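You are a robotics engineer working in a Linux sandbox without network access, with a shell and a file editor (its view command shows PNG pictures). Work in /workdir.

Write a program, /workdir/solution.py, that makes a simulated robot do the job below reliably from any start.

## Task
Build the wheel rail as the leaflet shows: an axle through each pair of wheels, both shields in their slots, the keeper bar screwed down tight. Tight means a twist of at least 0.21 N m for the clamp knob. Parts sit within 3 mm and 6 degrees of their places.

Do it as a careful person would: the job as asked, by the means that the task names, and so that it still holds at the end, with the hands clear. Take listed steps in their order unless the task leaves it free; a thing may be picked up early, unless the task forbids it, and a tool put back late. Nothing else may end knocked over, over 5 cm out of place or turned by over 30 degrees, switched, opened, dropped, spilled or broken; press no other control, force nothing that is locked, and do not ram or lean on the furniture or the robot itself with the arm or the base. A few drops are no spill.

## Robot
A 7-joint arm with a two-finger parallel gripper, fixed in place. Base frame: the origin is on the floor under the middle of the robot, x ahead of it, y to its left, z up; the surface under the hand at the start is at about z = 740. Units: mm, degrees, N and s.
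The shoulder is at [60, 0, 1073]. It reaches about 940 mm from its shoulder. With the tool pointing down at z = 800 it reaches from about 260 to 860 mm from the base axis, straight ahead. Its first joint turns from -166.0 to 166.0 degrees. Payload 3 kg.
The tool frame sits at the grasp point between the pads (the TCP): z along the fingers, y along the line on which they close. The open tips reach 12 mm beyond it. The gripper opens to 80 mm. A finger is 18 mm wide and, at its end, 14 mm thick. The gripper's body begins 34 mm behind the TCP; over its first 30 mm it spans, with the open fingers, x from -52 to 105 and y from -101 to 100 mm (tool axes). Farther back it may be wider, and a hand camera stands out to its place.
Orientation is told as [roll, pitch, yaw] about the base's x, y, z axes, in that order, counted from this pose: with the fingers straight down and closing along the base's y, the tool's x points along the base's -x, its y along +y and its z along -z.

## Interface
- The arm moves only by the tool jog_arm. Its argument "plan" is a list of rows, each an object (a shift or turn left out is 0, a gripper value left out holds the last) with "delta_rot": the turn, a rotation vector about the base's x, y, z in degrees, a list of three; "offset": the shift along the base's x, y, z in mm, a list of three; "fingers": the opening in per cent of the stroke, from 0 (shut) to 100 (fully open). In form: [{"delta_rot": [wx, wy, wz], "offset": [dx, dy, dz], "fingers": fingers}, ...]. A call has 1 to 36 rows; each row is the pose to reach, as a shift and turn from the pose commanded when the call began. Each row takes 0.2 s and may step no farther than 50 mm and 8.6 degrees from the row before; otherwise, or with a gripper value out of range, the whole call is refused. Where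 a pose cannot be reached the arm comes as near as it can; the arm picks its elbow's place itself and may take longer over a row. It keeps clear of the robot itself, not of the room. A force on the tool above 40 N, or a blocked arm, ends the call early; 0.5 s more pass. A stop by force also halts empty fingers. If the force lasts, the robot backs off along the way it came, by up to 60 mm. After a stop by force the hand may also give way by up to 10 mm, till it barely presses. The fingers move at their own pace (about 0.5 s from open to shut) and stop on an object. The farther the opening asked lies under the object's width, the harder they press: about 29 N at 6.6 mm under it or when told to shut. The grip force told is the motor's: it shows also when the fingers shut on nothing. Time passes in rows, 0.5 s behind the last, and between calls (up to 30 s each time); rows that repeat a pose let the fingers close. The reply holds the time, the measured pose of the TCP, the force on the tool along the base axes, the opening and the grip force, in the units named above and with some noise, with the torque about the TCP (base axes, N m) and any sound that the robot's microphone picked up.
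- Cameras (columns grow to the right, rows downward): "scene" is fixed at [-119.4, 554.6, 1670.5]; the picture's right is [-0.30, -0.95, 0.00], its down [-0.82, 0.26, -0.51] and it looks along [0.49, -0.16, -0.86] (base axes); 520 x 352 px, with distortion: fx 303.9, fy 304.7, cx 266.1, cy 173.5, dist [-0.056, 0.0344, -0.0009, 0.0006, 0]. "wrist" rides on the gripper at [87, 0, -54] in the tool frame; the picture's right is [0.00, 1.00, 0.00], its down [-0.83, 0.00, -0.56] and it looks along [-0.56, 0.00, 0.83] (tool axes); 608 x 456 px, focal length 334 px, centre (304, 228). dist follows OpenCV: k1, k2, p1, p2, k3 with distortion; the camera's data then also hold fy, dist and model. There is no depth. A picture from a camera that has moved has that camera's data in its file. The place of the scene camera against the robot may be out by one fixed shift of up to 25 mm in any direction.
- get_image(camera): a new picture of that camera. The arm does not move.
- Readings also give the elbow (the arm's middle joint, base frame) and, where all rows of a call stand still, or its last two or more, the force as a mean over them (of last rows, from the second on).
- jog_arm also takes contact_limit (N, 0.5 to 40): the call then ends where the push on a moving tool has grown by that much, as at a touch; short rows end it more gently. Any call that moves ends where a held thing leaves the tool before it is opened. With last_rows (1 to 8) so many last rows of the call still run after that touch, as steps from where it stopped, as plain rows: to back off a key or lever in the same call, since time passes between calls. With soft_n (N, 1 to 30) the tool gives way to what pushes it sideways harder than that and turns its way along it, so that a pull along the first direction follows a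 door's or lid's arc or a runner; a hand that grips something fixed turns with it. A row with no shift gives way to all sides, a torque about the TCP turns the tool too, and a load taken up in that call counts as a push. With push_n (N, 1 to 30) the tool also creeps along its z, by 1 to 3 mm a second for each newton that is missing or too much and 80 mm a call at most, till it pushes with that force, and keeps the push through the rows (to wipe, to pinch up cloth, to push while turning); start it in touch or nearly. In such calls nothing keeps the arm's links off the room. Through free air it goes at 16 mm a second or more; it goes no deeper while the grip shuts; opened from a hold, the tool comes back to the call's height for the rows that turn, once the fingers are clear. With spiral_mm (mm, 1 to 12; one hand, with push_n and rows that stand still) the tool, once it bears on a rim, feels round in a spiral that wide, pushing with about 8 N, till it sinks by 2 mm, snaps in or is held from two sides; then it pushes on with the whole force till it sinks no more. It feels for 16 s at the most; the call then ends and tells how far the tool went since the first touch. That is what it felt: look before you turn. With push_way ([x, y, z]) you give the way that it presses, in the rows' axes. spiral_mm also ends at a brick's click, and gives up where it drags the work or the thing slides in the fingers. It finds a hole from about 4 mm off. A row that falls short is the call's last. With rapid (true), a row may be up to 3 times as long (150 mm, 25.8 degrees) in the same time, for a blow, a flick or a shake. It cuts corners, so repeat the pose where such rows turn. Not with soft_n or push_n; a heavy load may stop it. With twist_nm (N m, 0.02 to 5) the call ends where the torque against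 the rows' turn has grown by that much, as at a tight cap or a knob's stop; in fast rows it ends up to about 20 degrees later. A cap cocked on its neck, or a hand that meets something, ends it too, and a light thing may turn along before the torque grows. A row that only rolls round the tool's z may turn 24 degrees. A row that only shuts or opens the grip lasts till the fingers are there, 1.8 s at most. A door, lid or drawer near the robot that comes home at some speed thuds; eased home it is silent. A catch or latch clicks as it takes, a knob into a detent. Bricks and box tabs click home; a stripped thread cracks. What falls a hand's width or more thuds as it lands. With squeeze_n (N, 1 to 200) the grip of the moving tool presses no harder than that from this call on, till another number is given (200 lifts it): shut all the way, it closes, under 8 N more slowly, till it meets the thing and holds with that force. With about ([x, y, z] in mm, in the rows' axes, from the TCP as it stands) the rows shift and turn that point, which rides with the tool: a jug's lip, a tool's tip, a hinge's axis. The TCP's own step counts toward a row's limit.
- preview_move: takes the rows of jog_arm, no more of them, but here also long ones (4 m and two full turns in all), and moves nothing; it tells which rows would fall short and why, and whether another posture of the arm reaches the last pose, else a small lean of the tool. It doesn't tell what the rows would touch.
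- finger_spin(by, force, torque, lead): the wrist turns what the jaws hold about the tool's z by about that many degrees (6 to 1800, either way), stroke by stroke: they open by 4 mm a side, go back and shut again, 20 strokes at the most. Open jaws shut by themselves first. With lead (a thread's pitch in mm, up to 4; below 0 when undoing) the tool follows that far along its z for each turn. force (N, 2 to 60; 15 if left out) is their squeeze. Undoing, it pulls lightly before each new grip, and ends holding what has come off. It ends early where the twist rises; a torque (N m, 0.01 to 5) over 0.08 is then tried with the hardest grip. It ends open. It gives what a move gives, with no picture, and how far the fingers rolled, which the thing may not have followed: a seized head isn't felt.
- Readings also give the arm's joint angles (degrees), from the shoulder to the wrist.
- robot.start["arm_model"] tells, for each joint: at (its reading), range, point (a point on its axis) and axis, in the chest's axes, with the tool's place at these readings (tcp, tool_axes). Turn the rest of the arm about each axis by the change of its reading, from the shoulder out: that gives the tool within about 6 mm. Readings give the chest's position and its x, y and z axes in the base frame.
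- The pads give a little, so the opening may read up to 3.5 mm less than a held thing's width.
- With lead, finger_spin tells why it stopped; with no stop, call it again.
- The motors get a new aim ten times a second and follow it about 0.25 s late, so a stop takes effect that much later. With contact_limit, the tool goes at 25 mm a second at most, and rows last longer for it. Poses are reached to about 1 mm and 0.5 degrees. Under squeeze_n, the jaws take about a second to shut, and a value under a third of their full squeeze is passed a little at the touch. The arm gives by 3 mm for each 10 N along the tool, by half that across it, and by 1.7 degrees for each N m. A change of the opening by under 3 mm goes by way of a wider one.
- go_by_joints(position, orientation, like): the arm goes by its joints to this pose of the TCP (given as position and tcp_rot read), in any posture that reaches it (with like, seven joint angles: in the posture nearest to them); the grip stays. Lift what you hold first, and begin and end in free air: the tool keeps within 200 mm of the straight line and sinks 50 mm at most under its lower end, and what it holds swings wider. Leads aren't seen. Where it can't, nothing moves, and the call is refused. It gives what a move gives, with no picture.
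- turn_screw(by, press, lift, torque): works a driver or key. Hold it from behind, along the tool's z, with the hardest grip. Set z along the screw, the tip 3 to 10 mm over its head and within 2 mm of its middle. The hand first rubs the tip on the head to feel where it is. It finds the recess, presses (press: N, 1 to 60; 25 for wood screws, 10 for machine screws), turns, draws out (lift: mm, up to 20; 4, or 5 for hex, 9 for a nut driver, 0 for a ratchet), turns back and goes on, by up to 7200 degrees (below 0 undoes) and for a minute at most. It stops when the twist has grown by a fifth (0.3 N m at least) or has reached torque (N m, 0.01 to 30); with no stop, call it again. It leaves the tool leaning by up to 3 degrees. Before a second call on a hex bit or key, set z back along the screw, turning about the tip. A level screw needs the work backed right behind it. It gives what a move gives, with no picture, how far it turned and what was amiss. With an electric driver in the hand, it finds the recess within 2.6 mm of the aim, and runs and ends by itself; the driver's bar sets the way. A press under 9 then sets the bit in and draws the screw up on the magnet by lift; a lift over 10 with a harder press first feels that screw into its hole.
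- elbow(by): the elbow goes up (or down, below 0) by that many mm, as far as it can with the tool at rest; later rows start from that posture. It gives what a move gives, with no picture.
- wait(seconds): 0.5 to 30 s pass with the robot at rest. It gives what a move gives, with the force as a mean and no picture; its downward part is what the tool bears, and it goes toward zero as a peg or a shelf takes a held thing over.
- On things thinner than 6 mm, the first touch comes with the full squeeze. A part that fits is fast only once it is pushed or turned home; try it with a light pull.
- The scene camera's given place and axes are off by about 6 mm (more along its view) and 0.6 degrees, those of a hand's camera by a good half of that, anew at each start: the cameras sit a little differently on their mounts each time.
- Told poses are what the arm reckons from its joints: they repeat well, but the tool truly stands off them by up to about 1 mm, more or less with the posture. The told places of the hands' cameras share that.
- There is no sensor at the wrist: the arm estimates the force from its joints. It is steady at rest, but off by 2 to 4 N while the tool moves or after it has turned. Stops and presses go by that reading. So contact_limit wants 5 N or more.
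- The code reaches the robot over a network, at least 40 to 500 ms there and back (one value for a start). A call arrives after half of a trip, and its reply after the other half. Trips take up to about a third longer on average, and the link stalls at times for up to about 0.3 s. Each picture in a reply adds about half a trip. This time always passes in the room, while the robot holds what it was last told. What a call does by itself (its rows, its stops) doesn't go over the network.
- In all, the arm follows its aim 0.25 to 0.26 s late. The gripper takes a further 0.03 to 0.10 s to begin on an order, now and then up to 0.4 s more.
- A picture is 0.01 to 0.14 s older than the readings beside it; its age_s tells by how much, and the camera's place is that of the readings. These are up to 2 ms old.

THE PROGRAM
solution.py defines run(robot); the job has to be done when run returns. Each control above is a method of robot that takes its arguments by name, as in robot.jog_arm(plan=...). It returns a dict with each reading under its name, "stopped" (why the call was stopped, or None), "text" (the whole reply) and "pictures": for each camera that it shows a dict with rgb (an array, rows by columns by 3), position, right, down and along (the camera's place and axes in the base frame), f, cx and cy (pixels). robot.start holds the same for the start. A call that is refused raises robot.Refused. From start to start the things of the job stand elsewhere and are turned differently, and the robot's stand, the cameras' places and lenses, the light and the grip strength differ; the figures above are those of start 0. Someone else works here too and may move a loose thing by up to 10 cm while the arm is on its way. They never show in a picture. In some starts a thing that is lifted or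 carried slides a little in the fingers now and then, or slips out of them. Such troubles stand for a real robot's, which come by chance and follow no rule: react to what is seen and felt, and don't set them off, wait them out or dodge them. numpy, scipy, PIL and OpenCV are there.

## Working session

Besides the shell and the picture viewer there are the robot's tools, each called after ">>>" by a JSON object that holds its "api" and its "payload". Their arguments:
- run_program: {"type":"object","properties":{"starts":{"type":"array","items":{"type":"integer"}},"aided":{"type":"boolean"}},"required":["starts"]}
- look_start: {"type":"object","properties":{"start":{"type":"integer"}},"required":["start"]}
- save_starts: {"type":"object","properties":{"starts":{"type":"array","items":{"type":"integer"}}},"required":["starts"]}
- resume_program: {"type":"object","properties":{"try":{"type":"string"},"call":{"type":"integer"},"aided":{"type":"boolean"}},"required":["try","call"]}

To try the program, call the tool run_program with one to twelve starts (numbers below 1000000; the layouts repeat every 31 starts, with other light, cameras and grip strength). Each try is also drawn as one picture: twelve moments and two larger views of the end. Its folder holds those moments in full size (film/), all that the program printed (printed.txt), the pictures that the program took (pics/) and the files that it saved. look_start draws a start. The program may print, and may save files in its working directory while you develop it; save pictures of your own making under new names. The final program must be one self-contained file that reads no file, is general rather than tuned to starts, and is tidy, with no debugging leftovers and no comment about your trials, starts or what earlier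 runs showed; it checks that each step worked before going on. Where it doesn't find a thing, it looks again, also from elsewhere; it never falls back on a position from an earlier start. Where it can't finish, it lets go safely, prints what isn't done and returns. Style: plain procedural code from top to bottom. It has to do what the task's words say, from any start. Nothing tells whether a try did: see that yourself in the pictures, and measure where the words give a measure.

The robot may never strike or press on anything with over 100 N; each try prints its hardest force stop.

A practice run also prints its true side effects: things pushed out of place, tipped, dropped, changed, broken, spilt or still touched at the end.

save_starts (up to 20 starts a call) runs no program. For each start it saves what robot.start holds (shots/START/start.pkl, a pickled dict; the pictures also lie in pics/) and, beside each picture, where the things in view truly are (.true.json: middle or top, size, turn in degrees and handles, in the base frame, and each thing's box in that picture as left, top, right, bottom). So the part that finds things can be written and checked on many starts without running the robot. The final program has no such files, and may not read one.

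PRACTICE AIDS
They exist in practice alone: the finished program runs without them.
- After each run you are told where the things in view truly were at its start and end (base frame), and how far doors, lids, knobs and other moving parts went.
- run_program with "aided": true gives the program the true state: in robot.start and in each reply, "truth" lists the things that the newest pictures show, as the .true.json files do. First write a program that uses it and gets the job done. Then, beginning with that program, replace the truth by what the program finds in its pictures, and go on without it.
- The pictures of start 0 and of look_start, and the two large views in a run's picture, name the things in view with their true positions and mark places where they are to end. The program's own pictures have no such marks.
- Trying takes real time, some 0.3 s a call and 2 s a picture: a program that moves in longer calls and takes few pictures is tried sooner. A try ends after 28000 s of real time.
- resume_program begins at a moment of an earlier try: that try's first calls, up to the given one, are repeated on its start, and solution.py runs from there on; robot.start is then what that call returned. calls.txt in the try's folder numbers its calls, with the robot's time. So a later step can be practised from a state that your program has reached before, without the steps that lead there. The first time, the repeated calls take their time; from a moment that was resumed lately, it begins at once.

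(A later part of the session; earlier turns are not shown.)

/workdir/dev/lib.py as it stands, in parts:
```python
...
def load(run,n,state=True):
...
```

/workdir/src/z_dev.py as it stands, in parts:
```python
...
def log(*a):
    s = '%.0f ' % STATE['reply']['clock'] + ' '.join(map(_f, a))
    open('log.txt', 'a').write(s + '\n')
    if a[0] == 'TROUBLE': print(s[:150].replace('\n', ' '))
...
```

View /workdir/view/a.png

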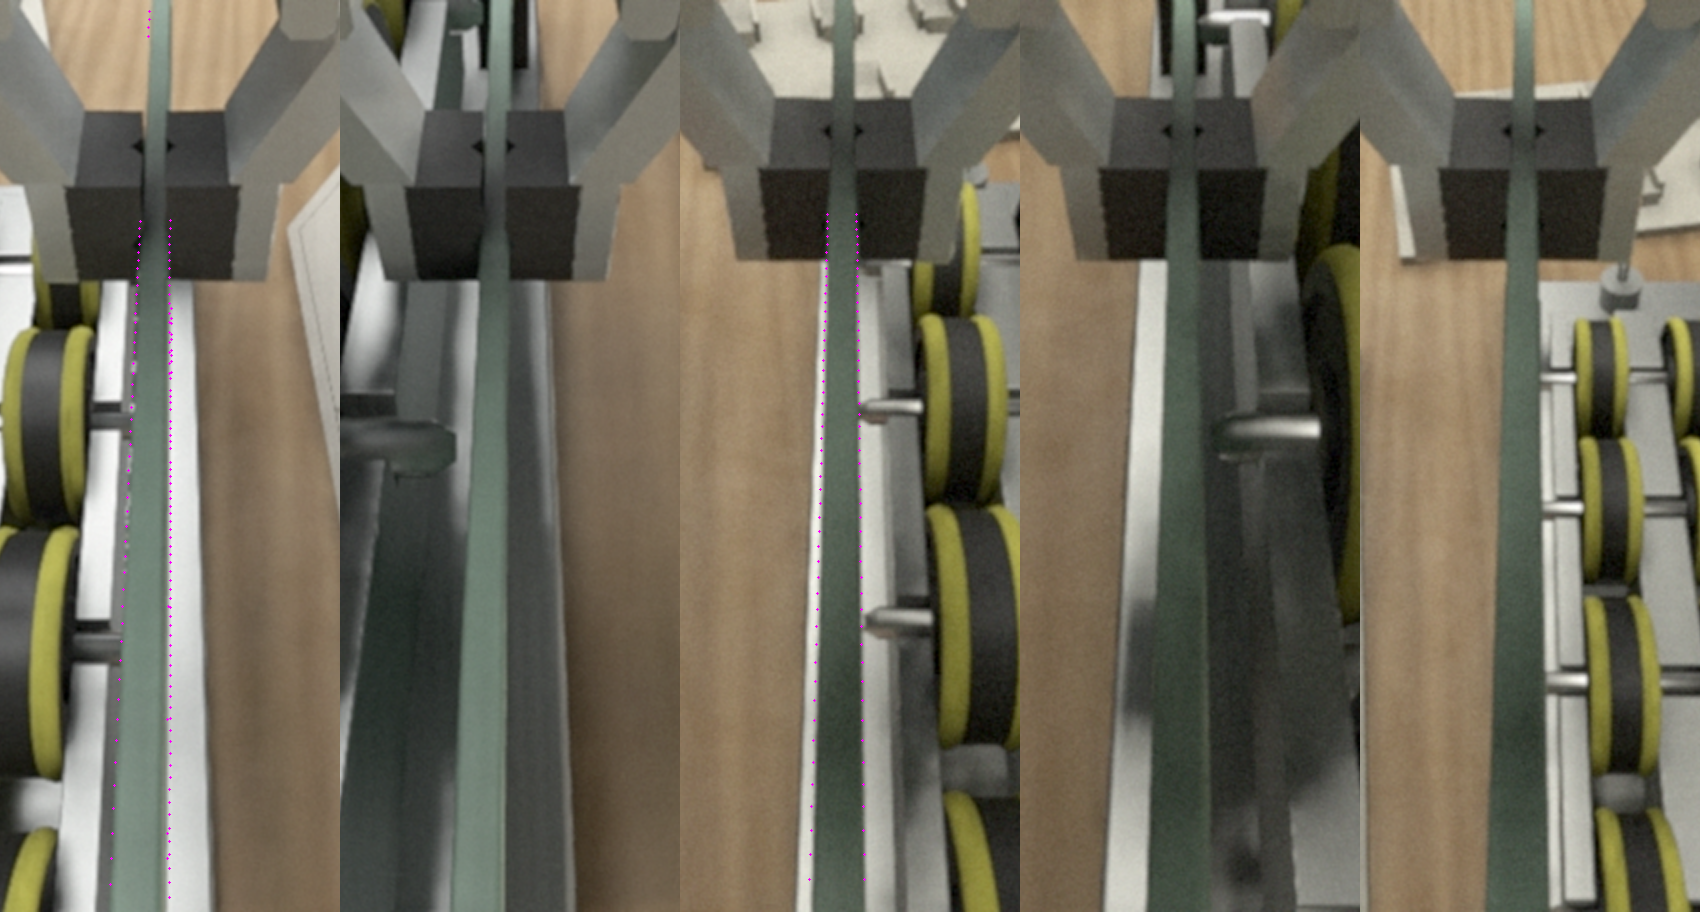

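```bash
cd /workdir && python - <<'E'
import pickle,re,glob,json,numpy as np
m=pickle.load(open('shots/0/start.pkl','rb'))['arm_model'];print(str(m)[:900])
for s in (3,27):
    last=None
    for l in open(f'runs/016_start{s}/log.txt'):
        q=re.search(r'\[(-?\d+(?:, -?\d+){6})\]',l)
        if q:
            q=np.array(eval(q[0]))
            if last is None or abs(q[2]-last[2])>22: print(s,l.split(']')[0].split('.',1)[1],l.split()[0],q)
            last=q
for f in glob.glob('shots/6/pics/*.true.json'):
    d=json.load(open(f));d=d if isinstance(d,list) else d['things']
    print([(t['name'],t.get('middle')) for t in d if 'knob' in t['name']])
E
grep knob runs/016_start6/log.txt | cut -c1-100 | head -20; grep ' pic' runs/016_start6/log.txt | tail -1
```

```text
{'at': [57.97, -26.5, 0.78, 155.62, 0.48, 50.9, 58.35], 'range': [[-164.0, 164.0], [-99.0, 99.0], [-164.0, 164.0], [6.0, 174.0], [-164.0, 164.0], [-33.0, 179.0], [-209.0, 119.0]], 'point': [[60.0, 0.0, 0.0], [60.0, 0.0, 0.0], [-14.8, -119.5, 282.8], [23.4, -56.3, 319.6], [206.3, 242.0, 141.3], [206.3, 242.0, 141.3], [252.4, 316.9, 34.3]], 'axis': [[0.0, 0.0, 1.0], [-0.8478, 0.5304, 0.0], [-0.2366, -0.3782, 0.895], [-0.8542, 0.5199, -0.0061], [0.4066, 0.6607, -0.631], [-0.8514, 0.5245, 0.0004], [-0.0006, -0.0002, -1.0]], 'slides': [False, False, False, False, False, False, False], 'tcp': [252.3, 316.9, -65.7], 'tool_axes': [[-1.0, -0.0003, 0.0006], [-0.0003, 1.0, -0.0002], [-0.0006, -0.0002, -1.0]]}
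3  10  [368.0 327.5 1100.1 2 [ 78  -6 -30 118  -2  87   2]
3  4  [218.0 253.4 808.2 320 [ 98   1 -38 173   4   6 -79]
3  9  [286.3 323.1 903.4 338 [131  22 -78 137  25  68 -11]
3  4  [246.8 284.4 810.8 344 [ 159  -15 -115  162  -51   17  -41]
27  10  [338.8 353.2 1100.6 2 [ 42  -5   9 118   0  87   0]
27  15  [183.9 264.6 882.4 379 [ 96 -25 -42 173 -34  31 -48]
27  4  [184.1 264.0 811.9 381 [134  -2 -76 173 -21   7 -56]
27  6 {'contact_limit': 9} [182.9 265.4 776.7 405 [  99   12  -17  166   60    3 -115]
27  14  [461.1 90.8 907.1 427 [ 90  32 -79 132  30  73 -25]
27  10  [408.5 77.2 882.1 430 [ 131   22 -110  161   39   33  -73]
27  5  [409.2 77.3 784.9 432 [ 66  18 -40 157  57  14 -85]
[]
[]
15 locate knob 0.97 0.43 [569.2 138.2 740.0 -0.00 -0.00 -128.6]
15 locate knob 0.96 0.63 [805.0 347.5 740.0 0.00 0.00 -116.2]
31 knob 0.72 [566.2 138.5 747.4 0.00 -0.00 -129.8]
31 knob 0.74 [803.7 345.7 739.9 0.00 0.00 -110.8]
426 ==== STEP knob [-178.0 0.00 33.2 0.00 0.00 0.00]
429 part knob 0.83 1.00 [-0.22 0.13 0.00 0.00 0.00 2.36]
432 part knob 0.73 1.00 [-0.07 -0.26 1.10 0.17 0.08 -1.72]
437 gripped knob 24.90 [0.43 0.01 0.20] [524.9 15.3 770.5 35.5 -0.09 -0.16]
443 held knob 0.56 [-1.73 0.04 0.34] [0.02 0.53 -0.02]
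455 ==== STEP knob [178.0 0.00 33.2 0.00 0.00 0.00]
459 part knob 0.78 1.00 [0.19 -0.21 0.00 -0.00 -0.00 -1.06]
459 TROUBLE the hand cannot get at the knob [774.0 335.4 938.5 -180.0 -0.40 -155.3] 79.90 None
462 part knob 0.84 1.00 [0.26 -0.27 -0.00 0.00 -0.00 -1.47]
462 TROUBLE the hand cannot get at the knob [772.6 335.7 938.6 -179.6 0.00 -154.8] 79.90 None
465 part knob 0.81 1.00 [-0.32 0.03 0.00 -0.00 -0.00 -0.31]
465 TROUBLE the hand cannot get at the knob [772.0 335.9 937.7 -180.0 0.30 -155.3] 79.90 None
468 part knob 0.82 1.00 [0.10 -0.03 0.00 -0.00 -0.00 0.66]
468 TROUBLE the hand cannot get at the knob [772.0 335.9 937.8 179.7 0.00 -155.3] 79.90 None
468   pic 68
```

View /workdir/runs/016_start6/film.png

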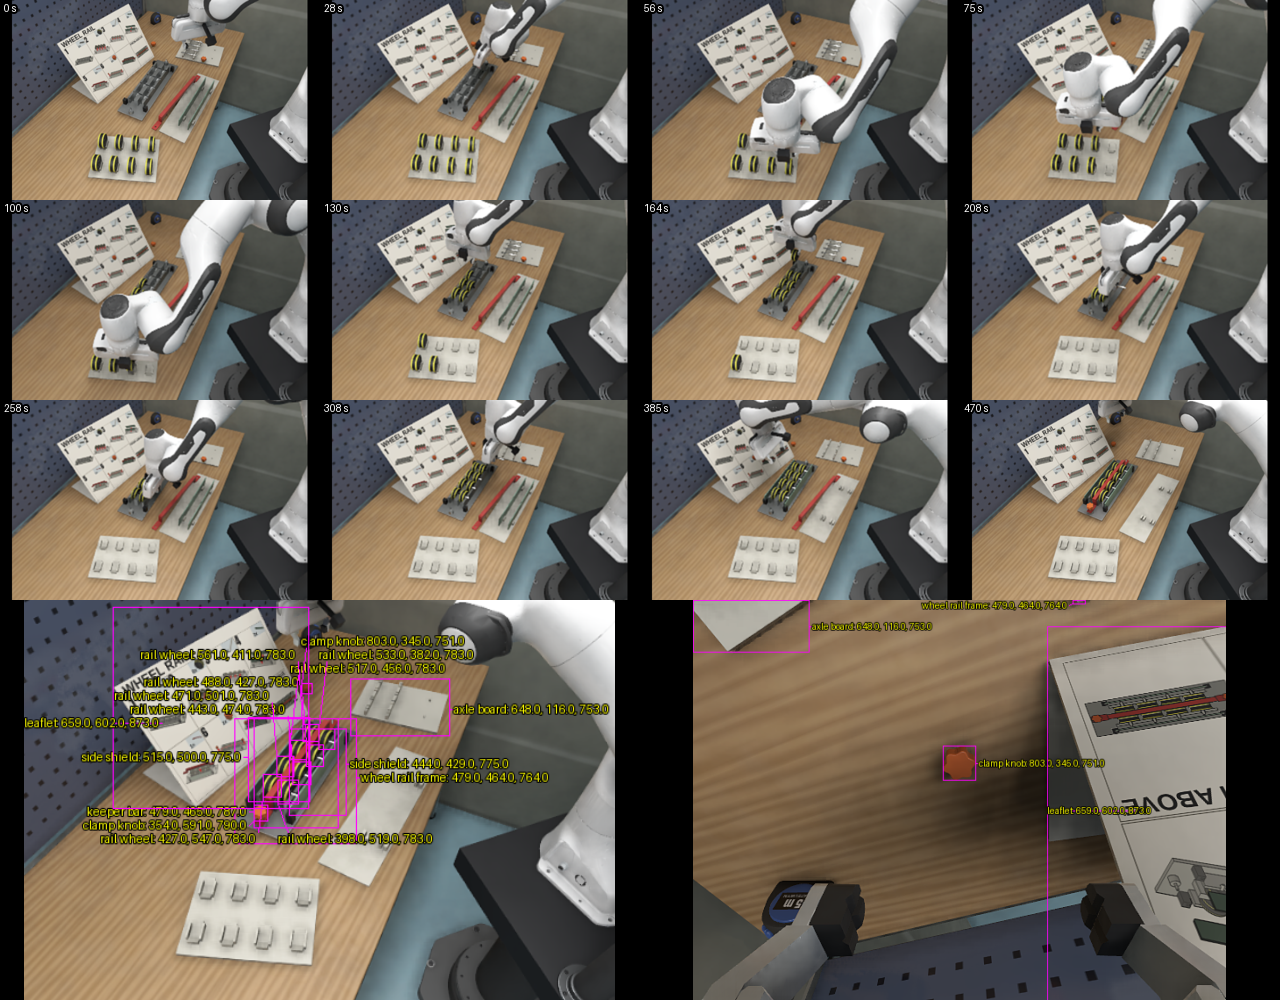

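```bash
cd /workdir && grep ' 34[3-5]\.' runs/016_start3/calls.txt; cat > solution.py <<'E'
import numpy as np
def run(robot):
    def p(t,r): print(t,r['clock'],r['position'],r['tcp_rot'],r['joint angles'],r['opening'],r['stopped']);return r
    r=p('s',robot.start)
    r=p('up',robot.jog_arm(plan=[{'offset':[0,0,30*k]} for k in range(1,6)]))
    r=p('elbow',robot.elbow(by=100))
    r=p('j',robot.go_by_joints(position=r['position'],orientation=r['tcp_rot'],like=[56,0,0,140,0,40,-80]))
    print(r['text'][-300:])
    r=p('still',robot.jog_arm(plan=[{}]))
E
```

```text
231 344.1 s jog_arm
232 345.9 s jog_arm
```

>>> {"api": "resume_program", "payload": {"try": "016_start3", "call": 231}}

```text
start 3: the program ran to its end; ended at 349 s after 4 calls; force stops 0; side effects: none; picture: runs/017_start3/film.png
truly, at the start (base frame, mm): wheel rail frame middle [380.0, 471.0, 764.0], turned 153.0 degrees; rail wheel middle [33.0, 762.0, 779.0], turned -75.0 degrees; rail wheel middle [55.0, 677.0, 779.0], turned -75.0 degrees; rail wheel middle [93.0, 778.0, 779.0], turned -75.0 degrees; rail wheel middle [115.0, 693.0, 779.0], turned -75.0 degrees; rail wheel middle [153.0, 794.0, 779.0], turned -75.0 degrees; rail wheel middle [175.0, 709.0, 779.0], turned -75.0 degrees; rail wheel middle [213.0, 809.0, 779.0], turned -75.0 degrees; rail wheel middle [235.0, 724.0, 779.0], turned -75.0 degrees; steel axle middle [547.0, 238.0, 766.0], turned -45.0 degrees; steel axle middle [578.0, 207.0, 766.0], turned -45.0 degrees; steel axle middle [609.0, 176.0, 766.0], turned -45.0 degrees; steel axle middle [640.0, 145.0, 766.0], turned -45.0 degrees; side shield middle [217.0, 254.0, 768.0], turned -46.0 degrees; side shield middle [247.0, 284.0,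 768.0], turned -46.0 degrees; keeper bar middle [279.0, 314.0, 764.0], turned -46.0 degrees
truly, at the end (base frame, mm): wheel rail frame middle [380.0, 471.0, 764.0], turned 153.0 degrees; rail wheel middle [417.0, 473.0, 783.0], turned -26.0 degrees; rail wheel middle [303.0, 533.0, 783.0], turned -27.0 degrees; rail wheel middle [400.0, 439.0, 783.0], turned -27.0 degrees; rail wheel middle [285.0, 498.0, 783.0], turned -27.0 degrees; rail wheel middle [474.0, 445.0, 783.0], turned -27.0 degrees; rail wheel middle [360.0, 503.0, 783.0], turned -28.0 degrees; rail wheel middle [456.0, 410.0, 783.0], turned -27.0 degrees; rail wheel middle [342.0, 468.0, 783.0], turned -27.0 degrees; steel axle middle [294.0, 515.0, 784.0], turned -27.0 degrees; steel axle middle [351.0, 486.0, 784.0], turned -27.0 degrees; steel axle middle [408.0, 456.0, 784.0], turned -27.0 degrees; side shield middle [402.0, 515.0, 775.0], turned -27.0 degrees; side shield middle [247.0, 284.0, 768.0], turned -46.0 degrees; keeper bar middle [279.0, 314.0, 764.0], turned -46.0 degrees; clamp knob middle [600.0, 7.0, 751.0], turned 21.0 degrees
s 344.1 [246.9, 284.1, 810.7] [0.0, 0.0, 134.2] [159.5, -15.3, -115.8, 162.1, -51.7, 17.5, -41.0] 17.1 None
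up 345.8 [246.8, 283.9, 960.2] [-0.1, 0.0, 134.2] [107.3, -43.0, -55.5, 161.2, -43.2, 55.3, -45.7] 17.1 None
elbow 347.6 [246.6, 284.2, 960.3] [0.1, -0.1, 134.2] [64.8, -27.3, -9.1, 163.9, -6.0, 43.3, -73.2] 17.1 None
j 348.6 [246.8, 284.0, 960.3] [0.1, -0.1, 134.2] [56.5, -27.0, 0.1, 164.0, 0.2, 43.1, -77.8] 17.1 None

tcp_rot: [0.1, -0.1, 134.2]
ft_force: [-0.4, 0.5, -0.7]
torque: [-0.17, -0.01, 0.0]
opening: 17.1
grip_force: 0.3
joint angles: [56.5, -27.0, 0.1, 164.0, 0.2, 43.1, -77.8]
elbow: [21.1, -57.9, 1392.0]
chest position: [0.0, 0.0, 1073.1]
chest axes: [[1.0, 0.0, 0.0], [0.0, 1.0, 0.0], [0.0, 0.0, 1.0]]
still 349.4 [246.8, 284.0, 960.4] [0.1, 0.0, 134.2] [56.5, -27.0, 0.1, 164.0, 0.2, 43.1, -77.7] 17.1 None
```

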